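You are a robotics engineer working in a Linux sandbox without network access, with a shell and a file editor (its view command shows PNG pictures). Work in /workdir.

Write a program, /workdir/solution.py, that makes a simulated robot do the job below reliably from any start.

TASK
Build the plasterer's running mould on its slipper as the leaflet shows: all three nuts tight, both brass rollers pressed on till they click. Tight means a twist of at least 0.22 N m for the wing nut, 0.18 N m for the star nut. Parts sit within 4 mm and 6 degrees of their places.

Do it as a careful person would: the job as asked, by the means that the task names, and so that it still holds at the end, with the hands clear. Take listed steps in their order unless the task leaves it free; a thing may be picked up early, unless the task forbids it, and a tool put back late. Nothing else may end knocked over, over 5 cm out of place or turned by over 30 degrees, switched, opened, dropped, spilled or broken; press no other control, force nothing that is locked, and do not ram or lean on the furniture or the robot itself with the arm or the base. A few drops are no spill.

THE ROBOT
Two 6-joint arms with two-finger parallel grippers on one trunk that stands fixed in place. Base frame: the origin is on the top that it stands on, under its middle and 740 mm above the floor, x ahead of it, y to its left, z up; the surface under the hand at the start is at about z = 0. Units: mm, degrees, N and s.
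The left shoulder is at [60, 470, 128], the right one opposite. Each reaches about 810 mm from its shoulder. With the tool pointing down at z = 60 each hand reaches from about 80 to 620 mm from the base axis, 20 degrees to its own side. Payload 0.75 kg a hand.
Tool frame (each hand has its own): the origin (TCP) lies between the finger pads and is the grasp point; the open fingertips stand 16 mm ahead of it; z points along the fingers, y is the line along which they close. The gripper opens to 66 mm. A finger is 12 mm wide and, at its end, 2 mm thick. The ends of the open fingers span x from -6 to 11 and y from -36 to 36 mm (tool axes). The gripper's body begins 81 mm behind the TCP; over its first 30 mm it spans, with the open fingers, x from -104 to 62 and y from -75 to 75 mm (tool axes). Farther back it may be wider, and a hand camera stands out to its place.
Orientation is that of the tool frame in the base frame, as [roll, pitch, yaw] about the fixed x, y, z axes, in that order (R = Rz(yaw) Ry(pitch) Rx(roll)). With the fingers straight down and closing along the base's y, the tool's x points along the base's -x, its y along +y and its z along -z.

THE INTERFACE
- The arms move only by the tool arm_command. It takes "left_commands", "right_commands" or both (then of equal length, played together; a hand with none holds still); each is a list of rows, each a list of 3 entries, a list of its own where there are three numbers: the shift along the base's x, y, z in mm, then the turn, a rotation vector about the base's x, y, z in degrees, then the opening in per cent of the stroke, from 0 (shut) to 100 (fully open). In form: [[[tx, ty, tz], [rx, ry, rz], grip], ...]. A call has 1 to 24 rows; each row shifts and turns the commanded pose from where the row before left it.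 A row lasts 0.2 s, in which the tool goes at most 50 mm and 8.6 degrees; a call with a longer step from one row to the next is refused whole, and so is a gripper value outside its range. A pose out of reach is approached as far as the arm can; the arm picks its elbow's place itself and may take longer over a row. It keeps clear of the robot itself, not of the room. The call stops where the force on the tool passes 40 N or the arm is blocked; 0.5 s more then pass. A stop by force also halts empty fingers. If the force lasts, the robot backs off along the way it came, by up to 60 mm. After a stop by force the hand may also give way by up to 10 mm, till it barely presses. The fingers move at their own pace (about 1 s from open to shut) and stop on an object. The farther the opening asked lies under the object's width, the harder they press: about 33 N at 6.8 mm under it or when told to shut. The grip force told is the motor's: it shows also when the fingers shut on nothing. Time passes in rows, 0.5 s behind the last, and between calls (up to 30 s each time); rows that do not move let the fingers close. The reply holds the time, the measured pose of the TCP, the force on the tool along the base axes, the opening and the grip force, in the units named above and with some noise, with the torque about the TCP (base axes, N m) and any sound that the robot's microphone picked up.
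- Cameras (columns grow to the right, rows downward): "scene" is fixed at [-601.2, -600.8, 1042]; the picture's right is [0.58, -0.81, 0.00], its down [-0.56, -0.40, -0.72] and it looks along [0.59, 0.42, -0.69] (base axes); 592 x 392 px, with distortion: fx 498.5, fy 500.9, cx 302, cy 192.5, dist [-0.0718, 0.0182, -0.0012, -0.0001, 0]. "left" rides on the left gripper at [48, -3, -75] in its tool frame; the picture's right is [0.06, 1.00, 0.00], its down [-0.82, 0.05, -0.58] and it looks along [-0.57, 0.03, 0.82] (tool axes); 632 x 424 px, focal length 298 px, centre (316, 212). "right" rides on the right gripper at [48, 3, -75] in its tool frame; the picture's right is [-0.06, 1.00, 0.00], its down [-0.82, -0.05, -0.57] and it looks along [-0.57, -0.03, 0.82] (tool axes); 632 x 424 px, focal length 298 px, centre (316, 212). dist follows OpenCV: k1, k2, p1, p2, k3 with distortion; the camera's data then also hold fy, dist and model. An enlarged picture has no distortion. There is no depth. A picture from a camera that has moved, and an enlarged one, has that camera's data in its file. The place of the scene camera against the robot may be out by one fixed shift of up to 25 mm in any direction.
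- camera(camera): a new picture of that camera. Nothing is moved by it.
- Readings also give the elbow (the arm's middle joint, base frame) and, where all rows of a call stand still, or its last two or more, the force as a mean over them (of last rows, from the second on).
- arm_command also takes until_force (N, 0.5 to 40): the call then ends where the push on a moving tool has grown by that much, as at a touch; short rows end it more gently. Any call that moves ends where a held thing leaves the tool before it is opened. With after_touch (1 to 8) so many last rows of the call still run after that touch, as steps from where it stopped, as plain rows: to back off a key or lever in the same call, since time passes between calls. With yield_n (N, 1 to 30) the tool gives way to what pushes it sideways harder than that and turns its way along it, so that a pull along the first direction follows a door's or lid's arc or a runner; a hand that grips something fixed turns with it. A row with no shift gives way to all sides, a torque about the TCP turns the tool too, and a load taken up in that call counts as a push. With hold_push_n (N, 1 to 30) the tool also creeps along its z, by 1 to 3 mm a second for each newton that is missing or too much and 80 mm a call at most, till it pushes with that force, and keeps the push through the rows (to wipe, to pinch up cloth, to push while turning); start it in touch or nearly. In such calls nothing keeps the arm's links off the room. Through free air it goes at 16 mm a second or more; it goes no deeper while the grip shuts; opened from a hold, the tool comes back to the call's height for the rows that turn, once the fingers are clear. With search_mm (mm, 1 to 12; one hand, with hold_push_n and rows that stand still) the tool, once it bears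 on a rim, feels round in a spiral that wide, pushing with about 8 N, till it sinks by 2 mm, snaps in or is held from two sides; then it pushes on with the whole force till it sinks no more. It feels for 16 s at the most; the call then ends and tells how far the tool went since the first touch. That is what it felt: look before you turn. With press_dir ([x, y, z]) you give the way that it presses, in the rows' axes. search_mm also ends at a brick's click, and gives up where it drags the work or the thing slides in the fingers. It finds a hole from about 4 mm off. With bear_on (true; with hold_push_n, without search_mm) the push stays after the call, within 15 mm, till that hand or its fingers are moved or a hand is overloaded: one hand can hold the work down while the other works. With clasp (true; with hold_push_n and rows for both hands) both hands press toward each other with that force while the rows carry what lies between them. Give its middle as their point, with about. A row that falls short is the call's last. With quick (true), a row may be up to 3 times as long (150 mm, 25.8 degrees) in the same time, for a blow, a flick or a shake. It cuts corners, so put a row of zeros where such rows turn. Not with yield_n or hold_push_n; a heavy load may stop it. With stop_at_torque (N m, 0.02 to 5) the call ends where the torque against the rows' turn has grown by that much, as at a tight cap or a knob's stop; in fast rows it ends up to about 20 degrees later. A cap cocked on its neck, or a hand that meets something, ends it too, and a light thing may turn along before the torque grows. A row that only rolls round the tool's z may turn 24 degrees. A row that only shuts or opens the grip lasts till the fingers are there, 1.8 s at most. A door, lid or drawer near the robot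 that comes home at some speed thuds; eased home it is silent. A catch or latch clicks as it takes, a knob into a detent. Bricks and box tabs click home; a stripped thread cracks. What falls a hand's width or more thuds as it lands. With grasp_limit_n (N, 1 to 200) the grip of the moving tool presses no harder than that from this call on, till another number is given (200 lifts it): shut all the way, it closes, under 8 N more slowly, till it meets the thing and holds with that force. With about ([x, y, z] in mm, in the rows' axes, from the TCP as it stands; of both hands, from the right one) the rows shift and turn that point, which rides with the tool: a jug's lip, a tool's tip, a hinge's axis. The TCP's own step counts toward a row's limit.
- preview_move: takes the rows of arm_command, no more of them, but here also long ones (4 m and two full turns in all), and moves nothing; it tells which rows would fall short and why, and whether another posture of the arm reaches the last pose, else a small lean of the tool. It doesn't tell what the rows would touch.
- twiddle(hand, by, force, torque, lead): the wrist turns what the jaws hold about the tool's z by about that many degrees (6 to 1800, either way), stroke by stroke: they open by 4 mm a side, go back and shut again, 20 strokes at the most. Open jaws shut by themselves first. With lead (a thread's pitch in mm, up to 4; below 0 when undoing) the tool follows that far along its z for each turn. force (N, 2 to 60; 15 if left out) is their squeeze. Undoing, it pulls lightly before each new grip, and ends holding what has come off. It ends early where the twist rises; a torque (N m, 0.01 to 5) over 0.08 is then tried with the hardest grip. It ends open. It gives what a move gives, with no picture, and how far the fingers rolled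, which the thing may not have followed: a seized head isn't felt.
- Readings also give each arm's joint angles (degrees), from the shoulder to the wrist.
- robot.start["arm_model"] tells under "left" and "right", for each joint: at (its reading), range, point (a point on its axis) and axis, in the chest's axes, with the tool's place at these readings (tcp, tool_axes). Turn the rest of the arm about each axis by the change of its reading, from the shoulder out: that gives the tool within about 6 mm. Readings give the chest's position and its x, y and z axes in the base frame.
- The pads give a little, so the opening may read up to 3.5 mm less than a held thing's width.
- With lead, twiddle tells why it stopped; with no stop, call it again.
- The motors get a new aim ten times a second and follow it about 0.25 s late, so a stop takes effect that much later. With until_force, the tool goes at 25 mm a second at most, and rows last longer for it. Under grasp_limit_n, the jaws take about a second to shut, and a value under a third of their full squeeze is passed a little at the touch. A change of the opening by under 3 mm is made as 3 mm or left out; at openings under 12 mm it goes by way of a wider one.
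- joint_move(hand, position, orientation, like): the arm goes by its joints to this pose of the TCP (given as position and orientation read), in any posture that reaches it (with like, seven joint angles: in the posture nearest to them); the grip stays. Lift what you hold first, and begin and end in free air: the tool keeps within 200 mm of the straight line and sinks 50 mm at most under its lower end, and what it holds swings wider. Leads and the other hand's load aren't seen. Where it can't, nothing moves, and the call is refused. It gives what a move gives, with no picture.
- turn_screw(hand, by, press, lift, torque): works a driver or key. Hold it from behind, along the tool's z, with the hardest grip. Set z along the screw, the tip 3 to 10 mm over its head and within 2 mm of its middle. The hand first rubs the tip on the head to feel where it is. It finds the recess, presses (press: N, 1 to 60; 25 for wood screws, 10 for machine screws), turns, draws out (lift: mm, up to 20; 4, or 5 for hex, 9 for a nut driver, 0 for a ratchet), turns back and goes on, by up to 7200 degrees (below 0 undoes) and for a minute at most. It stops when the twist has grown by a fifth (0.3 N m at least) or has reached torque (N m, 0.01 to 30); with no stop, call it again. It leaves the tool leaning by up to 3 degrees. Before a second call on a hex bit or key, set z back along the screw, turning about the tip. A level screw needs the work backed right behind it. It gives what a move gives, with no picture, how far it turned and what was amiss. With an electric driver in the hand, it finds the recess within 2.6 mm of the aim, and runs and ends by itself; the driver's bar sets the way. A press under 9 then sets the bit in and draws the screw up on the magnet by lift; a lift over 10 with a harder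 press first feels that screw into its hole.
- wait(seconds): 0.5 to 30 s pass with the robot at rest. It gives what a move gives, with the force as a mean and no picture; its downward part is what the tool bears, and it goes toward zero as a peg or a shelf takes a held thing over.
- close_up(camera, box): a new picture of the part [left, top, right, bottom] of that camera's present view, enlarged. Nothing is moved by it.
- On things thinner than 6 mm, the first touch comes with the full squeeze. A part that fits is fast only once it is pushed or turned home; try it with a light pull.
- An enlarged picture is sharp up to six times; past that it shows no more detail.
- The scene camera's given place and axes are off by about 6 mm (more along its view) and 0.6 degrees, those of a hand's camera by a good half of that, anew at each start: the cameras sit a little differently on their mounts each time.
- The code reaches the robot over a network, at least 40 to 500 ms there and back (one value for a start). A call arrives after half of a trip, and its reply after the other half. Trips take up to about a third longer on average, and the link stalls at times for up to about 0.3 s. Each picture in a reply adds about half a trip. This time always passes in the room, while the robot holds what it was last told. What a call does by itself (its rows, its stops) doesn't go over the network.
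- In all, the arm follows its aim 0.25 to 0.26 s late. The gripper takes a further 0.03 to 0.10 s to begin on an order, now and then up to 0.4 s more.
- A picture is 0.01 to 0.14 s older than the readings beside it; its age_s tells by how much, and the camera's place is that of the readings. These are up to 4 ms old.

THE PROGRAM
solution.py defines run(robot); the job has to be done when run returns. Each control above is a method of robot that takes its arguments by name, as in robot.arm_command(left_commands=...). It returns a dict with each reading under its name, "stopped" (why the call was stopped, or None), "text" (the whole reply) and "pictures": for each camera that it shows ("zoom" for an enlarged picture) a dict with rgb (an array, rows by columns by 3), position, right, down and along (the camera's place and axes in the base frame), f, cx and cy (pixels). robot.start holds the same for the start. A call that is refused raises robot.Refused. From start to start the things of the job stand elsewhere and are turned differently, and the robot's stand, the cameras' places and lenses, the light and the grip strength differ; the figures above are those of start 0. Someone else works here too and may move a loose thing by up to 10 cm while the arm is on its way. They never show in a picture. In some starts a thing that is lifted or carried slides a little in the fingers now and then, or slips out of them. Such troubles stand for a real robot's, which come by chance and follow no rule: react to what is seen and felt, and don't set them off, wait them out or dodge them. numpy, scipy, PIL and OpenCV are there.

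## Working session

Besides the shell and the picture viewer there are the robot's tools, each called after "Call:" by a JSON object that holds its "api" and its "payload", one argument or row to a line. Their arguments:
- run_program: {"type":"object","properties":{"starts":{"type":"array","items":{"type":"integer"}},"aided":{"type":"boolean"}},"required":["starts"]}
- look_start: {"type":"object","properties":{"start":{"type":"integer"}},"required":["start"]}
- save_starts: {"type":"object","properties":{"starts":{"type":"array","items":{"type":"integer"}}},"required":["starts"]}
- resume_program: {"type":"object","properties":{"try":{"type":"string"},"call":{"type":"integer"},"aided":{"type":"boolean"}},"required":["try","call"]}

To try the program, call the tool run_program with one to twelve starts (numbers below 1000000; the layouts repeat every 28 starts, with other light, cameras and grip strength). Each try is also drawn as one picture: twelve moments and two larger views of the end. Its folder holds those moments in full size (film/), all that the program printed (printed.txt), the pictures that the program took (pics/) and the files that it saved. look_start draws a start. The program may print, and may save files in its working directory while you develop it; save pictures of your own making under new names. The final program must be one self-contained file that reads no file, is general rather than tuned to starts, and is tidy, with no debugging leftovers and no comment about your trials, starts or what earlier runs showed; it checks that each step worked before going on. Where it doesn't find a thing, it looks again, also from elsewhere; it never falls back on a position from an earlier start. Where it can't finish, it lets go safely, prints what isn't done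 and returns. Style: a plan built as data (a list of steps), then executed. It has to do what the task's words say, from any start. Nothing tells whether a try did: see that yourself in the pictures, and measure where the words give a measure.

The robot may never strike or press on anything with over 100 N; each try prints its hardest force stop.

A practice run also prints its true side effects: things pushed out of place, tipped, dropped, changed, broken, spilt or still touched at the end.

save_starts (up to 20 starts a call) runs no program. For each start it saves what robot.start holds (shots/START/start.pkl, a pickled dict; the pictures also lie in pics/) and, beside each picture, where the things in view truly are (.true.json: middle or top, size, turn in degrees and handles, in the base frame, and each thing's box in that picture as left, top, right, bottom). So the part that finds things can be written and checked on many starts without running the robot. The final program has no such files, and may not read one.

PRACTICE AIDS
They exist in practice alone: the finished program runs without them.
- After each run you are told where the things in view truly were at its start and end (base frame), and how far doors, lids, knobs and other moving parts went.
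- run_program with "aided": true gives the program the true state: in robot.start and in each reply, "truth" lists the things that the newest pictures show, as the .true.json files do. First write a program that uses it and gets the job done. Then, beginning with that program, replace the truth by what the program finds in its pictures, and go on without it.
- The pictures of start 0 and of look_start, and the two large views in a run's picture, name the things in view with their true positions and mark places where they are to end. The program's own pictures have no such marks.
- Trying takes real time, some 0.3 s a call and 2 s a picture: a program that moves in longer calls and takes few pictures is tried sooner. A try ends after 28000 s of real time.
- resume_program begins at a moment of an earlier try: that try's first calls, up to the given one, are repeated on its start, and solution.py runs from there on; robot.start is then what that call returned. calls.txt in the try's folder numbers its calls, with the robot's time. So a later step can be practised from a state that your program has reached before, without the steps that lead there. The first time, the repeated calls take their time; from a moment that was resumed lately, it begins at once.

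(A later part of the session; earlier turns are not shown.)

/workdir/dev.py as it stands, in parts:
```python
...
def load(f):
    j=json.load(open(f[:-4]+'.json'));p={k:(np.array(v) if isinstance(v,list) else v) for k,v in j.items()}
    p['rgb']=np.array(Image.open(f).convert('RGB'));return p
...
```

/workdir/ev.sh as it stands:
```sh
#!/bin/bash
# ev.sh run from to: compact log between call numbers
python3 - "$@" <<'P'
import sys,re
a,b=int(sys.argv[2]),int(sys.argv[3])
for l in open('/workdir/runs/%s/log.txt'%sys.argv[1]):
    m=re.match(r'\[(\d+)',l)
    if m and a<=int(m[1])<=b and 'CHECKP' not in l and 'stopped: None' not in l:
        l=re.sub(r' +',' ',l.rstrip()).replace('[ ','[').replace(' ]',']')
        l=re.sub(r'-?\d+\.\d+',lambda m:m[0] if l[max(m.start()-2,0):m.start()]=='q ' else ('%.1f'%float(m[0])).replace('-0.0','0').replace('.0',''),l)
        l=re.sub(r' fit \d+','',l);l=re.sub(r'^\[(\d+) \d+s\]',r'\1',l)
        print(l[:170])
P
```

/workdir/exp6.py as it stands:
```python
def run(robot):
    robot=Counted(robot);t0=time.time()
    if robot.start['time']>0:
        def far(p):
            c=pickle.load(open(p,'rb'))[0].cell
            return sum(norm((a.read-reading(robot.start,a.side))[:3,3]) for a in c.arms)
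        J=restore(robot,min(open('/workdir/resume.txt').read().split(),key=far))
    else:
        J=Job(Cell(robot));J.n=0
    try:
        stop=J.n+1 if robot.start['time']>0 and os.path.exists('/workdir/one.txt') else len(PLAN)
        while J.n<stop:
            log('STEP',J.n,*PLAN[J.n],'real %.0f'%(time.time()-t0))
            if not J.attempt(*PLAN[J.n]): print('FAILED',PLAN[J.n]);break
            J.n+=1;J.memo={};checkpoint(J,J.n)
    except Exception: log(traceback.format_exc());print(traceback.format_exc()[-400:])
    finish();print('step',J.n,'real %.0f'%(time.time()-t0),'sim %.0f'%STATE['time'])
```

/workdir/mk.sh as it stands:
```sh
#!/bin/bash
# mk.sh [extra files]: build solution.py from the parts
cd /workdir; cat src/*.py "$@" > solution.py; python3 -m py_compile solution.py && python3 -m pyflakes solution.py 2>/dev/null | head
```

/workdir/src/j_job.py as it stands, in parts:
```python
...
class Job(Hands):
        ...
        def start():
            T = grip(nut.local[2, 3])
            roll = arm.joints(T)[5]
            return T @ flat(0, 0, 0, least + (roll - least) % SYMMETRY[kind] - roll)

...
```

```bash
cd /workdir; ./ev.sh 034_start57 890 935 | grep -v preview | grep -v "spot" | cut -c1-130 | head -40; tail -c 600 runs/033_start62/log.txt; grep -n "STEP\|shift\|off \|in hand" runs/033_start62/log.txt | cut -c1-150
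```

```text
890 STEP 17 fit roller right real 0
890 shift left roller [238 -8.2 146.6] cost 8.3 [-4.3 -5.2 25.6 -54.1 116 27.9] 37
895 left roller q 0.05 n 128 step [0.1 -0.8 1.4 -0. 0 -0.1] sd [1.4 1.6 1.3 0.2 0.2 2.5]
895 left roller q 0.06 n 118 step [3.4 2.4 1 0 0 0] sd [3.3 3.4 1.3 0.4 0.4 4.7]
896 left roller q 0.06 n 231 step [0 -0.6 0.9 0 0 0] sd [1.4 1.6 1.3 0.2 0.2 2.5]
896 left roller q 0.06 n 229 step [0.8 0.4 0.6 0. 0 0.1] sd [3.3 3.4 1.3 0.4 0.4 4.7]
896 TROUBLE the roller isn't where it was
896 LOST roller [-39.8 196 0. 0. -0. 145.1]
902 left slipper q 0.84 n 83 step [-0.9 -0.3 -0.8 0 0.1 -0.1] sd [1.7 1.8 1.7 0.2 0.2 0.3]
902 left tray q 1.00 n 46 step [0.4 -0.9 -0.2 0 0 0.1] sd [1.4 1.9 1.7 0.1 0.2 0.2]
902 left leaflet q 1.00 n 57 step [-0.7 -1.6 0.6 0 -0.1 -0.5] sd [0.6 1.1 1.2 0.1 0.1 0.1]
902 left stock q 0.87 n 129 step [-0.1 -0.6 -0.1 0.1 0 0] sd [0.3 1 1.4 0.1 0.2 0.1]
902 left template q 0.32 n 65 step [0.4 2.7 5.2 0.1 -0.1 0] sd [0.4 1.2 1.8 0.1 0.2 0.2]
902 left brace q 0.74 n 25 step [-0.1 0.1 -0.5 0 -0.1 -0.] sd [0.2 0.8 1.6 0.1 0.1 0.1]
902 left star nut q 1.00 n 18 step [2.7 2.2 -0.5 0.1 0.2 -0.1] sd [2.2 2.2 3 0.2 0.2 0.5]
902 left roller q 0.52 n 44 step [0 1.4 -2.6 0 0 0] sd [0.4 2.6 6.1 0.2 0.2 0.5]
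902 FOUND roller [-7.4 132.4 -0. 0. 0. -59.8]
902 shift left roller [237.6 -8.1 146.6] cost 6.4 [2.2 6 20 114.8 80.4 -56] 37.1
906 left roller q 0.96 n 131 step [-0.8 0.9 0.1 0 0.1 -0.] sd [1.1 1.9 1.3 0.2 0.2 0.6]
907 left roller q 0.86 n 231 step [0.2 0.7 0.4 -0.1 0 0] sd [0.6 1.7 1.1 0.2 0.2 0.6]
910 left roller q 0.75 n 195 step [0.2 0.2 0.2 0 0 -0.] sd [0.6 1.7 0.8 0.2 0.2 0.6]
912 off [0.8 1 0.1 -0.3 0.1 -0.3] False
915 left roller q 0.73 n 75 step [-0.4 -1.2 -0.2 -0.2 1.8 -0.8] sd [0.8 1.7 1 1.3 1.6 6.2]
915 left roller q 0.72 n 75 step [-0.5 -1.4 -0.2 -0.4 2.4 -1.4] sd [1.6 2.4 5.1 6.1 6.2 8.6]
916 left roller q 0.74 n 133 step [0 -0.5 -0.2 0.6 0.5 0.6] sd [0.5 1.7 0.6 0.7 0.6 5]
916 left roller q 0.87 n 131 step [0.2 -0.6 -0.1 0.9 -2.5 1.5] sd [1.5 2.4 5 6 6 7.8]
916 in hand roller True 22.9 [-0.1 -0.1 -0.5 0.8 -1 0.1]
919 left stock q 0.93 n 49 step [-1.8 -0.5 -0.5 0 0.1 0.] sd [1.1 1.1 1 0.2 0.2 0.2]
919 left brace q 1.00 n 38 step [-0.6 -0.2 -1.9 0.1 0 0] sd [0.9 0.7 0.9 0.2 0.2 0.2]
919 left brace q 0.77 n 18 step [0.4 -0.6 -1.6 0 0. 0] sd [0.7 0.5 0.9 0.2 0.2 0.2]
919 left star nut q 0.50 n 42 step [0.3 0 1.8 0 0 0] sd [1.7 0.7 1 0.2 0.2 0.5]
919 left roller q 0.92 n 63 step [0.4 2.1 1 0 0.2 3.4] sd [0.6 1.9 0.6 0.6 0.4 4.7]
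919 left slipper q 1.00 n 43 step [0.3 -0.1 -0.1 0 -0.1 0.1] sd [0.8 0.5 0.7 0.2 0.2 0.2]
920 left stock q 0.93 n 89 step [-0.1 -0.2 0.2 0.1 0 0] sd [0.7 0.3 0.7 0.1 0.1 0.1]
920 left brace q 0.95 n 63 step [-0.4 -0.4 -0.7 0 -0. 0] sd [0.6 0.5 0.8 0.1 0.1 0.1]
920 left star nut q 0.43 n 76 step [-1.2 0.3 2.1 0 0 0] sd [1.7 0.7 1 0.2 0.2 0.5]
920 left template q 0.67 n 54 step [1.9 0.5 2.4 0.1 -0.1 -0.1] sd [0.8 0.4 0.9 0.1 0.2 0.1]
920 left roller q 0.86 n 119 step [0.4 1 0.5 0 0.1 1.3] sd [0.7 1.7 0.6 0.4 0.4 3.5]
920 left slipper q 1.00 n 32 step [0 -0.1 0. 0 0 0] sd [0.6 0.3 0.7 0.1 0.1 0.1]
922 left stock q 0.95 n 89 step [-0.5 -0.5 -0.3 0 0 0] sd [0.7 0.4 0.7 0.1 0.1 0.1]
[-0.28  0.29  0.04  0.11  0.01  0.13]
[685 836s]   fit 685 left slipper q 0.97 n 130 step [ 0.34 -0.02 -0.06  0.02 -0.03 -0.03] sd [0.7  0.83 0.74 0.15 0.15 0.33]
[685 836s]   fit 685 left washer q 0.99 n 55 step [-0.75 -1.1   3.72  0.18  0.11  0.  ] sd [0.67 0.73 2.57 0.52 0.52 1.51]
[686 836s]   fit 686 left washer q 0.93 n 121 step [-0.39 -0.54  2.08  0.14  0.12 -0.08] sd [0.48 0.63 2.27 0.49 0.5  1.35]
[686 836s] seated washer [-0.11 -0.26  0.97  0.28  0.21 -0.09]
[686 836s] CHECKPOINT 8
[686 836s] {'in_preview_move': 260, 'in_arm_command': 144, 'in_camera': 15, 'in_close_up': 27} cpu 192
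1:[218 0s] STEP 7 fit washer left real 0
143:[395 534s] shift right wing nut [ 290. -260.    0.] cost 2.7725511170293884 [   3.28    5.67   17.2    81.04 -140.36   14.29] 32.00405223539525
149:[405 554s]    off [-0.09 -0.11 -0.47 -0.16 -0.42  0.42] False
153:[409 556s] in hand wing nut True 14.9 [ 0.19  0.85  0.32  2.93  1.09 -6.68]
329:[620 732s] shift right washer [247.97  -2.16 146.5 ] cost 12.290310196965903 [  3.66   4.36  18.03 134.65  62.79 -59.95] 26.62543733503642
334:[632 754s]    off [ 1.07 -0.09  0.44  0.11  0.24  0.21] False
338:[636 757s] in hand washer True 20.3 [ 0.42 -0.19 -0.74  0.54 -2.96 -1.4 ]
372:[660 805s]    off [-0.81  0.02 -1.36  0.01 -0.   -0.08] False
375:[664 808s] in hand washer True 20.3 [ 1.58 -0.06  0.9   0.05 -0.53  2.18]
```

```bash
cd /workdir && rm -f one.txt resume.txt && ./mk.sh devhooks.py exp6.py && cp -r src old/src_035
```

```text
(no output)
```

Call:
{"api": "run_program", "payload": {
  "starts": [64,65,66,67,68,69,84,85,87,88,90,91]
}}

```text
start 64: the program ran to its end; ended at 1444 s after 1070 calls; force stops 0; side effects: none; picture: runs/035_start64/film.png
truly, at the start (base frame, mm): mould slipper middle [198.0, -28.0, 27.0], turned -81.0 degrees; mould stock middle [215.0, 195.0, 83.0], turned -90.0 degrees; zinc template middle [161.0, 314.0, 89.0], turned -90.0 degrees; mould brace middle [144.0, -257.0, 48.0], turned -64.0 degrees; thick washer middle [12.0, -260.0, 21.0], turned -90.0 degrees; mould brace middle [309.0, -280.0, 48.0], turned -101.0 degrees; thick washer middle [29.0, -323.0, 11.0], turned -92.0 degrees; wing nut middle [59.0, -254.0, 20.0], turned -76.0 degrees; guide roller middle [-18.0, 130.0, 9.0], turned -59.0 degrees; wing nut middle [75.0, -326.0, 20.0], turned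 -115.0 degrees; guide roller middle [142.0, 264.0, 9.0], turned -90.0 degrees; star nut middle [-37.0, 208.0, 15.0], turned -92.0 degrees; masking tape roll middle [510.0, 450.0, 18.0], turned -90.0 degrees; leaflet middle [451.0, 29.0, 133.0], turned -74.0 degrees
truly, at the end (base frame, mm): mould slipper middle [200.0, -4.0, 27.0], turned -88.0 degrees; mould stock middle [200.0, -4.0, 83.0], turned -89.0 degrees; zinc template middle [184.0, -5.0, 98.0], turned -89.0 degrees; mould brace middle [244.0, -69.0, 69.0], turned -89.0 degrees; thick washer middle [244.0, -109.0, 36.0], turned -98.0 degrees; mould brace middle [240.0, 63.0, 69.0], turned 92.0 degrees; wing nut middle [239.0, 104.0, 50.0], turned -28.0 degrees; guide roller middle [153.0, -120.0, 31.0], turned -66.0 degrees; wing nut middle [245.0, -109.0, 50.0], turned -179.0 degrees; star nut middle [212.0, -4.0, 164.0], turned -150.0 degrees; masking tape roll middle [510.0, 450.0, 18.0], turned -90.0 degrees
fit star nut (left): the star nut isn't where it was
fit star nut (left): the star nut isn't where it was
step 20 real 3498 sim 1444

start 65: the program ran to its end; ended at 1485 s after 1168 calls; force stops 0; side effects: none; picture: runs/035_start65/film.png
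truly, at the start (base frame, mm): mould slipper middle [137.0, -26.0, 27.0], turned -85.0 degrees; mould stock middle [215.0, 195.0, 83.0], turned -90.0 degrees; zinc template middle [161.0, 314.0, 89.0], turned -90.0 degrees; mould brace middle [144.0, -322.0, 48.0], turned -105.0 degrees; thick washer middle [47.0, -266.0, 11.0], turned -88.0 degrees; mould brace middle [226.0, -350.0, 48.0], turned -113.0 degrees; thick washer middle [12.0, -340.0, 21.0], turned -90.0 degrees; wing nut middle [82.0, -261.0, 20.0], turned -85.0 degrees; guide roller middle [31.0, 179.0, 9.0], turned -90.0 degrees; wing nut middle [65.0, -330.0, 20.0], turned -74.0 degrees; guide roller middle [127.0, 255.0, 9.0], turned -113.0 degrees; star nut middle [5.0, 329.0, 15.0], turned -76.0 degrees; masking tape roll middle [510.0, 450.0, 18.0], turned -90.0 degrees
truly, at the end (base frame, mm): mould slipper middle [184.0, -1.0, 27.0], turned -85.0 degrees; mould stock middle [184.0, -1.0, 83.0], turned -86.0 degrees; zinc template middle [169.0, -4.0, 98.0], turned -86.0 degrees; mould brace middle [232.0, -63.0, 69.0], turned -85.0 degrees; thick washer middle [235.0, -104.0, 36.0], turned 174.0 degrees; mould brace middle [220.0, 69.0, 69.0], turned 95.0 degrees; thick washer middle [217.0, 110.0, 36.0], turned 178.0 degrees; wing nut middle [235.0, -104.0, 50.0], turned -48.0 degrees; guide roller middle [-52.0, 134.0, 9.0], turned -100.0 degrees; wing nut middle [217.0, 109.0, 50.0], turned 180.0 degrees; guide roller middle [125.0, 110.0, 31.0], turned -41.0 degrees; star nut middle [196.0, 0.0, 164.0], turned 22.0 degrees; masking tape roll middle [510.0, 450.0, 18.0], turned -90.0 degrees
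fit roller (right): the roller isn't where it was
fit roller (right): the right hand can't get at the roller
fit roller (right): the right hand can't get at the roller
fit roller (right): the right hand can't get at the roller
fit roller (right): the right hand can't get at the roller
fit roller (right): the right hand can't get at the roller
fit roller (right): the right hand can't get at the roller
fit roller (right): the right hand can't get at the roller
FAILED ('fit', 'roller', 'right')
step 17 real 3727 sim 1485

start 66: the program ran to its end; ended at 1381 s after 1018 calls; force stops 0; side effects: none; picture: runs/035_start66/film.png
truly, at the start (base frame, mm): mould slipper middle [216.0, -32.0, 27.0], turned -75.0 degrees; mould stock middle [215.0, 195.0, 83.0], turned -90.0 degrees; zinc template middle [161.0, 314.0, 89.0], turned -90.0 degrees; mould brace middle [164.0, -344.0, 48.0], turned -78.0 degrees; thick washer middle [12.0, -260.0, 21.0], turned -90.0 degrees; mould brace middle [241.0, -318.0, 48.0], turned -90.0 degrees; thick washer middle [12.0, -318.0, 11.0], turned -88.0 degrees; wing nut middle [53.0, -270.0, 20.0], turned -66.0 degrees; guide roller middle [113.0, 199.0, 9.0], turned -75.0 degrees; wing nut middle [76.0, -333.0, 20.0], turned -102.0 degrees; guide roller middle [155.0, 153.0, 9.0], turned -73.0 degrees; star nut middle [113.0, 250.0, 15.0], turned -78.0 degrees; masking tape roll middle [510.0, 450.0, 18.0], turned -90.0 degrees; leaflet middle [458.0, -107.0, 133.0], turned -101.0 degrees
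truly, at the end (base frame, mm): mould slipper middle [201.0, -12.0, 27.0], turned -86.0 degrees; mould stock middle [201.0, -12.0, 83.0], turned -87.0 degrees; zinc template middle [186.0, -15.0, 98.0], turned -87.0 degrees; mould brace middle [248.0, -76.0, 69.0], turned -87.0 degrees; thick washer middle [249.0, -116.0, 36.0], turned -129.0 degrees; mould brace middle [238.0, 56.0, 69.0], turned 94.0 degrees; thick washer middle [236.0, 96.0, 36.0], turned 154.0 degrees; wing nut middle [250.0, -116.0, 50.0], turned -57.0 degrees; guide roller middle [144.0, 99.0, 31.0], turned -73.0 degrees; wing nut middle [236.0, 97.0, 50.0], turned -133.0 degrees; guide roller middle [158.0, -130.0, 31.0], turned 7.0 degrees; star nut middle [213.0, -12.0, 164.0], turned -74.0 degrees; masking tape roll middle [510.0, 450.0, 18.0], turned -90.0 degrees; leaflet middle [458.0, -107.0, 133.0], turned -101.0 degrees
fit wing nut (left): the wing nut slipped out of the fingers
step 20 real 3272 sim 1381

start 67: the program ran to its end; ended at 1527 s after 1083 calls; force stops 0; side effects: none; picture: runs/035_start67/film.png
truly, at the start (base frame, mm): mould slipper middle [198.0, 6.0, 27.0], turned -100.0 degrees; mould stock middle [215.0, 195.0, 83.0], turned -90.0 degrees; zinc template middle [161.0, 314.0, 89.0], turned -90.0 degrees; mould brace middle [155.0, -284.0, 48.0], turned -102.0 degrees; thick washer middle [12.0, -275.0, 16.0], turned -87.0 degrees; mould brace middle [275.0, -241.0, 48.0], turned -108.0 degrees; thick washer middle [27.0, -326.0, 11.0], turned -84.0 degrees; wing nut middle [77.0, -247.0, 20.0], turned -70.0 degrees; guide roller middle [75.0, 92.0, 9.0], turned -67.0 degrees; wing nut middle [64.0, -331.0, 20.0], turned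 -97.0 degrees; guide roller middle [87.0, 237.0, 9.0], turned -100.0 degrees; star nut middle [27.0, 252.0, 15.0], turned -119.0 degrees; masking tape roll middle [510.0, 450.0, 18.0], turned -90.0 degrees
truly, at the end (base frame, mm): mould slipper middle [192.0, -1.0, 27.0], turned -87.0 degrees; mould stock middle [192.0, -1.0, 83.0], turned -87.0 degrees; zinc template middle [177.0, -3.0, 98.0], turned -88.0 degrees; mould brace middle [238.0, -64.0, 69.0], turned -87.0 degrees; thick washer middle [239.0, -105.0, 36.0], turned -180.0 degrees; mould brace middle [232.0, 67.0, 69.0], turned 93.0 degrees; wing nut middle [239.0, -106.0, 50.0], turned -52.0 degrees; guide roller middle [147.0, -118.0, 31.0], turned -78.0 degrees; wing nut middle [229.0, 107.0, 50.0], turned 165.0 degrees; guide roller middle [137.0, 111.0, 31.0], turned -106.0 degrees; star nut middle [204.0, -1.0, 164.0], turned -171.0 degrees; masking tape roll middle [510.0, 450.0, 18.0], turned -90.0 degrees; leaflet middle [430.0, 39.0, 133.0], turned -93.0 degrees
step 20 real 3670 sim 1527

start 68: the program ran to its end; ended at 1197 s after 1472 calls; force stops 0; side effects: none; picture: runs/035_start68/film.png
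truly, at the start (base frame, mm): mould slipper middle [199.0, -59.0, 27.0], turned -81.0 degrees; mould stock middle [215.0, 195.0, 83.0], turned -90.0 degrees; zinc template middle [161.0, 314.0, 89.0], turned -90.0 degrees; mould brace middle [186.0, -294.0, 48.0], turned -76.0 degrees; thick washer middle [29.0, -281.0, 11.0], turned -97.0 degrees; mould brace middle [317.0, -322.0, 48.0], turned -104.0 degrees; thick washer middle [12.0, -340.0, 21.0], turned -90.0 degrees; wing nut middle [75.0, -263.0, 20.0], turned -61.0 degrees; guide roller middle [115.0, 124.0, 9.0], turned -76.0 degrees; wing nut middle [62.0, -334.0, 20.0], turned -96.0 degrees; guide roller middle [12.0, 208.0, 9.0], turned -69.0 degrees; star nut middle [51.0, 312.0, 15.0], turned -105.0 degrees; masking tape roll middle [510.0, 450.0, 18.0], turned -90.0 degrees; leaflet middle [445.0, -8.0, 133.0], turned -85.0 degrees
truly, at the end (base frame, mm): mould slipper middle [207.0, -1.0, 27.0], turned -89.0 degrees; mould stock middle [207.0, -1.0, 83.0], turned -90.0 degrees; zinc template middle [161.0, 314.0, 89.0], turned -90.0 degrees; mould brace middle [249.0, -67.0, 70.0], turned -89.0 degrees; thick washer middle [250.0, -108.0, 37.0], turned -121.0 degrees; mould brace middle [249.0, 65.0, 70.0], turned 91.0 degrees; thick washer middle [12.0, -340.0, 21.0], turned -90.0 degrees; wing nut middle [75.0, -263.0, 20.0], turned -61.0 degrees; guide roller middle [115.0, 124.0, 9.0], turned -76.0 degrees; wing nut middle [291.0, -259.0, 12.0], turned -170.0 degrees; guide roller middle [12.0, 208.0, 9.0], turned -69.0 degrees; star nut middle [51.0, 312.0, 15.0], turned -105.0 degrees; masking tape roll middle [510.0, 450.0, 18.0], turned -90.0 degrees
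fit washer (left): the fingers don't get round the washer
fit washer (left): the left hand can't get at the washer
fit washer (left): the left hand can't get at the washer
fit washer (left): the left hand can't get at the washer
fit washer (left): the left hand can't get at the washer
fit washer (left): the fingers don't get round the washer
fit washer (left): the left hand can't get at the washer
fit washer (left): the left hand can't get at the washer
FAILED ('fit', 'washer', 'left')
step 7 real 3016 sim 1197

start 69: the program ran to its end; ended at 1708 s after 1031 calls; force stops 0; side effects: none; picture: runs/035_start69/film.png
truly, at the start (base frame, mm): mould slipper middle [184.0, -43.0, 27.0], turned -92.0 degrees; mould stock middle [215.0, 195.0, 83.0], turned -90.0 degrees; zinc template middle [161.0, 314.0, 89.0], turned -90.0 degrees; mould brace middle [134.0, -330.0, 48.0], turned -84.0 degrees; thick washer middle [12.0, -260.0, 21.0], turned -90.0 degrees; mould brace middle [343.0, -318.0, 48.0], turned -79.0 degrees; thick washer middle [8.0, -305.0, 11.0], turned -95.0 degrees; wing nut middle [51.0, -260.0, 20.0], turned -89.0 degrees; guide roller middle [7.0, 129.0, 9.0], turned -119.0 degrees; wing nut middle [66.0, -346.0, 20.0], turned -116.0 degrees; guide roller middle [-14.0, 219.0, 9.0], turned -110.0 degrees; star nut middle [76.0, 209.0, 15.0], turned -124.0 degrees; masking tape roll middle [510.0, 450.0, 18.0], turned -90.0 degrees
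truly, at the end (base frame, mm): mould slipper middle [194.0, 1.0, 27.0], turned -89.0 degrees; mould stock middle [194.0, 1.0, 83.0], turned -89.0 degrees; zinc template middle [179.0, -1.0, 98.0], turned -89.0 degrees; mould brace middle [238.0, -63.0, 69.0], turned -89.0 degrees; thick washer middle [238.0, -105.0, 36.0], turned -94.0 degrees; mould brace middle [236.0, 68.0, 69.0], turned 91.0 degrees; wing nut middle [238.0, -105.0, 50.0], turned -168.0 degrees; guide roller middle [146.0, -115.0, 31.0], turned -128.0 degrees; wing nut middle [235.0, 108.0, 50.0], turned 166.0 degrees; star nut middle [206.0, 1.0, 164.0], turned -153.0 degrees; masking tape roll middle [510.0, 450.0, 18.0], turned -90.0 degrees
step 20 real 3721 sim 1708

start 84: the program ran to its end; ended at 1706 s after 1241 calls; force stops 0; side effects: none; picture: runs/035_start84/film.png
truly, at the start (base frame, mm): mould slipper middle [146.0, 2.0, 27.0], turned -84.0 degrees; mould stock middle [215.0, 195.0, 83.0], turned -90.0 degrees; zinc template middle [161.0, 314.0, 89.0], turned -90.0 degrees; mould brace middle [152.0, -267.0, 48.0], turned -66.0 degrees; thick washer middle [15.0, -275.0, 16.0], turned -93.0 degrees; mould brace middle [380.0, -300.0, 48.0], turned -133.0 degrees; thick washer middle [12.0, -340.0, 21.0], turned -90.0 degrees; wing nut middle [68.0, -249.0, 20.0], turned -59.0 degrees; guide roller middle [69.0, 199.0, 9.0], turned -110.0 degrees; wing nut middle [77.0, -338.0, 20.0], turned -109.0 degrees; guide roller middle [32.0, 148.0, 9.0], turned -111.0 degrees; star nut middle [31.0, 327.0, 15.0], turned -90.0 degrees; masking tape roll middle [510.0, 450.0, 18.0], turned -90.0 degrees
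truly, at the end (base frame, mm): mould slipper middle [190.0, -3.0, 27.0], turned -92.0 degrees; mould stock middle [190.0, -3.0, 83.0], turned -92.0 degrees; zinc template middle [174.0, -3.0, 98.0], turned -92.0 degrees; mould brace middle [230.0, -70.0, 69.0], turned -92.0 degrees; thick washer middle [229.0, -110.0, 36.0], turned 133.0 degrees; mould brace middle [233.0, 63.0, 69.0], turned 89.0 degrees; wing nut middle [229.0, -110.0, 50.0], turned 153.0 degrees; guide roller middle [143.0, 114.0, 31.0], turned -130.0 degrees; wing nut middle [235.0, 103.0, 50.0], turned 149.0 degrees; guide roller middle [137.0, -116.0, 31.0], turned -118.0 degrees; star nut middle [202.0, -3.0, 164.0], turned -39.0 degrees; masking tape roll middle [510.0, 450.0, 18.0], turned -90.0 degrees; leaflet middle [418.0, 27.0, 133.0], turned -98.0 degrees
fit wing nut (left): the wing nut isn't where it was
step 20 real 3888 sim 1706

start 85: the program ran to its end; ended at 1396 s after 1033 calls; force stops 0; side effects: none; picture: runs/035_start85/film.png
truly, at the start (base frame, mm): mould slipper middle [178.0, -1.0, 27.0], turned -110.0 degrees; mould stock middle [215.0, 195.0, 83.0], turned -90.0 degrees; zinc template middle [161.0, 314.0, 89.0], turned -90.0 degrees; mould brace middle [200.0, -229.0, 48.0], turned -96.0 degrees; thick washer middle [12.0, -260.0, 21.0], turned -90.0 degrees; mould brace middle [267.0, -263.0, 48.0], turned -102.0 degrees; thick washer middle [32.0, -313.0, 11.0], turned -97.0 degrees; wing nut middle [63.0, -256.0, 20.0], turned -81.0 degrees; guide roller middle [43.0, 166.0, 9.0], turned -100.0 degrees; wing nut middle [80.0, -323.0, 20.0], turned -96.0 degrees; guide roller middle [-36.0, 197.0, 9.0], turned -73.0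 degrees; star nut middle [67.0, 316.0, 15.0], turned -119.0 degrees; masking tape roll middle [510.0, 450.0, 18.0], turned -90.0 degrees; leaflet middle [458.0, -152.0, 133.0], turned -78.0 degrees
truly, at the end (base frame, mm): mould slipper middle [187.0, 2.0, 27.0], turned -84.0 degrees; mould stock middle [187.0, 2.0, 83.0], turned -85.0 degrees; zinc template middle [171.0, 0.0, 98.0], turned -85.0 degrees; mould brace middle [235.0, -59.0, 69.0], turned -84.0 degrees; thick washer middle [216.0, 112.0, 36.0], turned -128.0 degrees; mould brace middle [222.0, 71.0, 69.0], turned 96.0 degrees; thick washer middle [240.0, -100.0, 36.0], turned 139.0 degrees; wing nut middle [240.0, -99.0, 50.0], turned -44.0 degrees; guide roller middle [125.0, 111.0, 31.0], turned -91.0 degrees; wing nut middle [217.0, 113.0, 50.0], turned 118.0 degrees; guide roller middle [150.0, -118.0, 31.0], turned -81.0 degrees; star nut middle [199.0, 3.0, 164.0], turned -129.0 degrees; masking tape roll middle [510.0, 450.0, 18.0], turned -90.0 degrees; leaflet middle [458.0, -152.0, 133.0], turned -78.0 degrees
step 20 real 3219 sim 1396

start 87: the program ran to its end; ended at 1553 s after 1229 calls; force stops 1, the hardest at 40 N; side effects: none; picture: runs/035_start87/film.png
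truly, at the start (base frame, mm): mould slipper middle [159.0, 7.0, 27.0], turned -101.0 degrees; mould stock middle [215.0, 195.0, 83.0], turned -90.0 degrees; zinc template middle [161.0, 314.0, 89.0], turned -90.0 degrees; mould brace middle [172.0, -272.0, 48.0], turned -102.0 degrees; thick washer middle [26.0, -300.0, 11.0], turned -86.0 degrees; mould brace middle [289.0, -260.0, 48.0], turned -92.0 degrees; thick washer middle [28.0, -340.0, 16.0], turned -88.0 degrees; wing nut middle [68.0, -263.0, 20.0], turned -79.0 degrees; guide roller middle [173.0, 240.0, 9.0], turned -51.0 degrees; wing nut middle [65.0, -340.0, 20.0], turned -94.0 degrees; guide roller middle [120.0, 224.0, 9.0], turned -103.0 degrees; leaflet middle [478.0, -107.0, 133.0], turned -98.0 degrees
truly, at the end (base frame, mm): mould slipper middle [195.0, -8.0, 27.0], turned -92.0 degrees; mould stock middle [195.0, -8.0, 83.0], turned -93.0 degrees; zinc template middle [179.0, -9.0, 98.0], turned -93.0 degrees; mould brace middle [234.0, -76.0, 69.0], turned -92.0 degrees; thick washer middle [233.0, -116.0, 36.0], turned 158.0 degrees; mould brace middle [240.0, 57.0, 69.0], turned 88.0 degrees; thick washer middle [240.0, 98.0, 36.0], turned -169.0 degrees; wing nut middle [233.0, -116.0, 50.0], turned -72.0 degrees; guide roller middle [141.0, -121.0, 31.0], turned 44.0 degrees; wing nut middle [241.0, 97.0, 50.0], turned 166.0 degrees; guide roller middle [149.0, 109.0, 31.0], turned -95.0 degrees; star nut middle [207.0, -8.0, 164.0], turned -34.0 degrees; masking tape roll middle [510.0, 450.0, 18.0], turned -90.0 degrees; leaflet middle [478.0, -107.0, 133.0], turned -98.0 degrees
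centre slipper (left): the slipper isn't in the middle
step 20 real 3721 sim 1553

start 88: the program ran to its end; ended at 2166 s after 1523 calls; force stops 0; side effects: none; picture: runs/035_start88/film.png
truly, at the start (base frame, mm): mould slipper middle [169.0, -57.0, 27.0], turned -104.0 degrees; mould stock middle [215.0, 195.0, 83.0], turned -90.0 degrees; zinc template middle [161.0, 314.0, 89.0], turned -90.0 degrees; mould brace middle [187.0, -315.0, 48.0], turned -87.0 degrees; thick washer middle [27.0, -289.0, 11.0], turned -93.0 degrees; mould brace middle [296.0, -346.0, 48.0], turned -89.0 degrees; thick washer middle [27.0, -341.0, 16.0], turned -82.0 degrees; wing nut middle [70.0, -267.0, 20.0], turned -77.0 degrees; guide roller middle [115.0, 202.0, 9.0], turned -93.0 degrees; wing nut middle [83.0, -328.0, 20.0], turned -101.0 degrees; guide roller middle [53.0, 220.0, 9.0], turned -83.0 degrees; star nut middle [167.0, 393.0, 15.0], turned -101.0 degrees; masking tape roll middle [510.0, 450.0, 18.0], turned -90.0 degrees; leaflet middle [486.0, -107.0, 133.0], turned -93.0 degrees
truly, at the end (base frame, mm): mould slipper middle [189.0, -8.0, 27.0], turned -88.0 degrees; mould stock middle [189.0, -8.0, 83.0], turned -89.0 degrees; zinc template middle [174.0, -9.0, 98.0], turned -89.0 degrees; mould brace middle [233.0, -72.0, 69.0], turned -88.0 degrees; thick washer middle [236.0, -113.0, 36.0], turned -104.0 degrees; mould brace middle [228.0, 59.0, 69.0], turned 92.0 degrees; thick washer middle [227.0, 100.0, 36.0], turned -138.0 degrees; wing nut middle [235.0, -113.0, 50.0], turned -52.0 degrees; guide roller middle [135.0, 105.0, 31.0], turned -88.0 degrees; wing nut middle [227.0, 101.0, 50.0], turned 119.0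 degrees; guide roller middle [144.0, -124.0, 31.0], turned -84.0 degrees; star nut middle [201.0, -7.0, 164.0], turned -143.0 degrees; masking tape roll middle [510.0, 450.0, 18.0], turned -90.0 degrees; leaflet middle [486.0, -107.0, 133.0], turned -93.0 degrees
fit washer (right): the washer doesn't sit right
step 20 real 4601 sim 2165

start 90: the program ran to its end; ended at 2779 s after 2044 calls; force stops 0; side effects: none; picture: runs/035_start90/film.png
truly, at the start (base frame, mm): mould slipper middle [197.0, 2.0, 27.0], turned -79.0 degrees; mould stock middle [215.0, 195.0, 83.0], turned -90.0 degrees; zinc template middle [161.0, 314.0, 89.0], turned -90.0 degrees; mould brace middle [150.0, -311.0, 48.0], turned -72.0 degrees; thick washer middle [12.0, -260.0, 21.0], turned -90.0 degrees; mould brace middle [314.0, -196.0, 48.0], turned -91.0 degrees; thick washer middle [12.0, -340.0, 21.0], turned -90.0 degrees; wing nut middle [82.0, -248.0, 20.0], turned -68.0 degrees; guide roller middle [22.0, 157.0, 9.0], turned -105.0 degrees; wing nut middle [58.0, -325.0, 20.0], turned -118.0 degrees; guide roller middle [76.0, 143.0, 9.0], turned -103.0 degrees; star nut middle [68.0, 345.0, 15.0], turned -108.0 degrees; masking tape roll middle [510.0, 450.0, 18.0], turned -90.0 degrees
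truly, at the end (base frame, mm): mould slipper middle [193.0, -3.0, 27.0], turned -85.0 degrees; mould stock middle [192.0, -3.0, 83.0], turned -85.0 degrees; zinc template middle [170.0, 186.0, 33.0], turned -3.0 degrees; mould brace middle [241.0, -65.0, 69.0], turned -85.0 degrees; thick washer middle [244.0, -105.0, 36.0], turned -113.0 degrees; mould brace middle [228.0, 67.0, 69.0], turned 95.0 degrees; thick washer middle [225.0, 108.0, 36.0], turned -136.0 degrees; wing nut middle [225.0, 107.0, 50.0], turned -89.0 degrees; guide roller middle [22.0, 157.0, 9.0], turned -105.0 degrees; wing nut middle [244.0, -106.0, 50.0], turned 171.0 degrees; guide roller middle [76.0, 143.0, 9.0], turned -103.0 degrees; star nut middle [68.0, 345.0, 15.0], turned -108.0 degrees; masking tape roll middle [510.0, 450.0, 18.0], turned -90.0 degrees
fit washer (left): the fingers don't get round the washer
fit washer (left): the fingers don't get round the washer
fit template (left): the template slipped out of the fingers
fit template (left): the template can't be found
fit template (left): the template can't be found
fit template (left): the template can't be found
fit template (left): the template can't be found
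fit template (left): the template can't be found
fit template (left): the template can't be found
fit template (left): the template can't be found
FAILED ('fit', 'template', 'left')
step 12 real 5440 sim 2779

start 91: the program ran to its end; ended at 1723 s after 1223 calls; force stops 0; side effects: none; picture: runs/035_start91/film.png
truly, at the start (base frame, mm): mould slipper middle [156.0, -38.0, 27.0], turned -85.0 degrees; mould stock middle [215.0, 195.0, 83.0], turned -90.0 degrees; zinc template middle [161.0, 314.0, 89.0], turned -90.0 degrees; mould brace middle [150.0, -349.0, 48.0], turned -53.0 degrees; thick washer middle [12.0, -279.0, 11.0], turned -90.0 degrees; mould brace middle [241.0, -349.0, 48.0], turned -101.0 degrees; thick washer middle [12.0, -340.0, 21.0], turned -90.0 degrees; wing nut middle [59.0, -261.0, 20.0], turned -63.0 degrees; guide roller middle [121.0, 198.0, 9.0], turned -72.0 degrees; wing nut middle [72.0, -341.0, 20.0], turned -101.0 degrees; guide roller middle [-13.0, 189.0, 9.0], turned -90.0 degrees; star nut middle [41.0, 281.0, 15.0], turned -72.0 degrees; masking tape roll middle [510.0, 450.0, 18.0], turned -90.0 degrees; leaflet middle [449.0, -73.0, 133.0], turned -105.0 degrees
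truly, at the end (base frame, mm): mould slipper middle [203.0, -1.0, 27.0], turned -88.0 degrees; mould stock middle [203.0, -1.0, 83.0], turned -88.0 degrees; zinc template middle [189.0, -4.0, 98.0], turned -89.0 degrees; mould brace middle [243.0, 66.0, 69.0], turned 93.0 degrees; thick washer middle [241.0, 107.0, 36.0], turned -138.0 degrees; mould brace middle [248.0, -66.0, 69.0], turned -88.0 degrees; thick washer middle [250.0, -106.0, 36.0], turned 138.0 degrees; wing nut middle [250.0, -106.0, 50.0], turned -38.0 degrees; guide roller middle [149.0, 112.0, 31.0], turned -71.0 degrees; wing nut middle [241.0, 107.0, 50.0], turned 112.0 degrees; guide roller middle [158.0, -118.0, 31.0], turned -83.0 degrees; star nut middle [215.0, -1.0, 164.0], turned -88.0 degrees; masking tape roll middle [510.0, 450.0, 18.0], turned -90.0 degrees; leaflet middle [449.0, -73.0, 133.0], turned -105.0 degrees
step 20 real 3879 sim 1723
```

```bash
cd /workdir; python3 - <<'P'
import pickle
s=pickle.load(open('shots/0/start.pkl','rb'))
m=s['arm_model']['left']
print(m.keys() if isinstance(m,dict) else type(m))
for k,v in m.items():
    if isinstance(v,list) and isinstance(v[0],dict):
        for j in v: print(j)
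    else: print(k,v)
P
grep -rhoE "would fall short[^|]{0,260}" runs/0[01]*/printed.txt runs/032*/printed.txt runs/0[01]*/log.txt 2>/dev/null | sed -E 's/[0-9.]+/N/g' | sort | uniq -c | sort -rn | head -8 | cut -c1-300
```

```text
dict_keys(['at', 'range', 'point', 'axis', 'slides', 'tcp', 'tool_axes'])
at [0.18, -3.79, 0.0, 90.42, -0.12, 94.29, 0.07]
range [[-175.0, 175.0], [-104.0, 70.0], [0.0, 0.0], [2.0, 178.0], [-175.0, 175.0], [-105.0, 126.0], [-175.0, 175.0]]
point [[60.0, 470.0, -48.0], [60.0, 470.0, 0.0], [60.0, 470.0, 0.0], [99.6, 469.9, 303.3], [299.2, 469.3, 315.1], [399.1, 468.9, 321.0], [397.4, 469.2, 216.3]]
axis [[0.0, 0.0, -1.0], [0.0031, 1.0, 0.0], [0.0, 0.0, 0.0], [0.0031, 1.0, 0.0], [-0.9983, 0.0031, -0.0589], [0.003, 1.0, 0.0021], [0.016, -0.0022, 0.9999]]
slides [False, False, False, False, False, False, False]
tcp [395.9, 469.4, 121.3]
tool_axes [[-0.9999, 0.0009, 0.0152], [0.0009, 1.0, 0.0022], [-0.0152, 0.0022, -0.9999]]
     22 would fall short: row N (row N: the arm would meet the robot's body; short by N mm and N degrees; no clear posture reaches the last pose from here)
     10 would fall short: row N (row N: the arm would meet the robot's body; short by N mm and N degrees; no clear posture reaches the last pose from here; it does with the tool turned by [-N, N, N] degrees about the base axes)
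      5 would fall short: row N (row N: the arm would meet the robot's body; short by N mm and N degrees; no clear posture reaches the last pose from here; it does with the tool turned by [N, N, N] degrees about the base axes)
      4 would fall short: row N (row N: the arm would mee
      3 would fall short: row N (row N: the arm would meet the robot's body; short by N mm and N degrees; no clear posture reaches the last pose from here; it does with the tool turned by [N, N, N] degrees about the
      2 would fall short: row N (row N: the arm would meet the robot's body; short by N mm and N degrees; no clear posture reaches the last pose from here; it does with the tool turned by [N, N, N] degrees about th
      2 would fall short: row N (row N: the arm would meet the robot's body; short by N mm and N degrees; no clear posture reaches the last pose from here; it does with the tool turned by [-N, N, N] degrees about the
      2 would fall short: row N (row N: the arm would meet the robot's body; short by N mm and N degrees; no clear posture reaches the last pose from here; it does with the tool turned by [-N, N, N] degrees about t
```

```bash
cd /workdir && ls && wc -l src/* && cat mk.sh
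```

```text
__pycache__
an1.py
an2.pkl
an2.py
an3.pkl
an3.py
an4.py
batch.py
bound.pkl
col0.pkl
col1.pkl
d1.txt
d2.txt
dev.py
dev2.py
devhooks.py
dry.py
ed1.py
ed2.py
ed3.py
em.pkl
em0.py
em1.py
ev.sh
exp1.py
exp2.py
exp3.py
exp4.py
exp5.py
exp6.py
exp7.py
fit.pkl
fr.py
held.py
ins.py
lay.py
lg.sh
lib0.py
lib1.py
m.png
m1.png
m2.png
m3.png
mk.sh
mont.py
o0.txt
o1.txt
o2.txt
off.py
old
ov.py
p1.txt
p2.txt
p4.txt
p9.txt
par.pkl
pics
plot.py
prep.py
probe1.py
reg.py
runs
self.pkl
sf.py
sf2.py
shapefit.py
shots
solution.py
src
start0
sv.py
t1.py
t10.py
t11.py
t12.py
t13.py
t14.py
t15.py
t16.py
t17.py
t18.py
t19.py
t2.py
t20.py
t21.py
t22.py
t23.py
t24.py
t25.py
t26.py
t27.py
t28.py
t29.py
t3.py
t30.py
t31.py
t32.py
t33.py
t34.py
t35.py
t36.py
t37.py
t38.py
t4.py
t5.py
t6.py
t7.py
t8.py
t9.py
v
wide.py
   141 src/a_geom.py
   204 src/b_shapes.py
   224 src/c_sight.py
    96 src/d_belief.py
   222 src/e_arm.py
   246 src/f_cell.py
   298 src/f_scout.py
   396 src/g_hands.py
   359 src/j_job.py
  2186 total
#!/bin/bash
# mk.sh [extra files]: build solution.py from the parts
cd /workdir; cat src/*.py "$@" > solution.py; python3 -m py_compile solution.py && python3 -m pyflakes solution.py 2>/dev/null | head
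```

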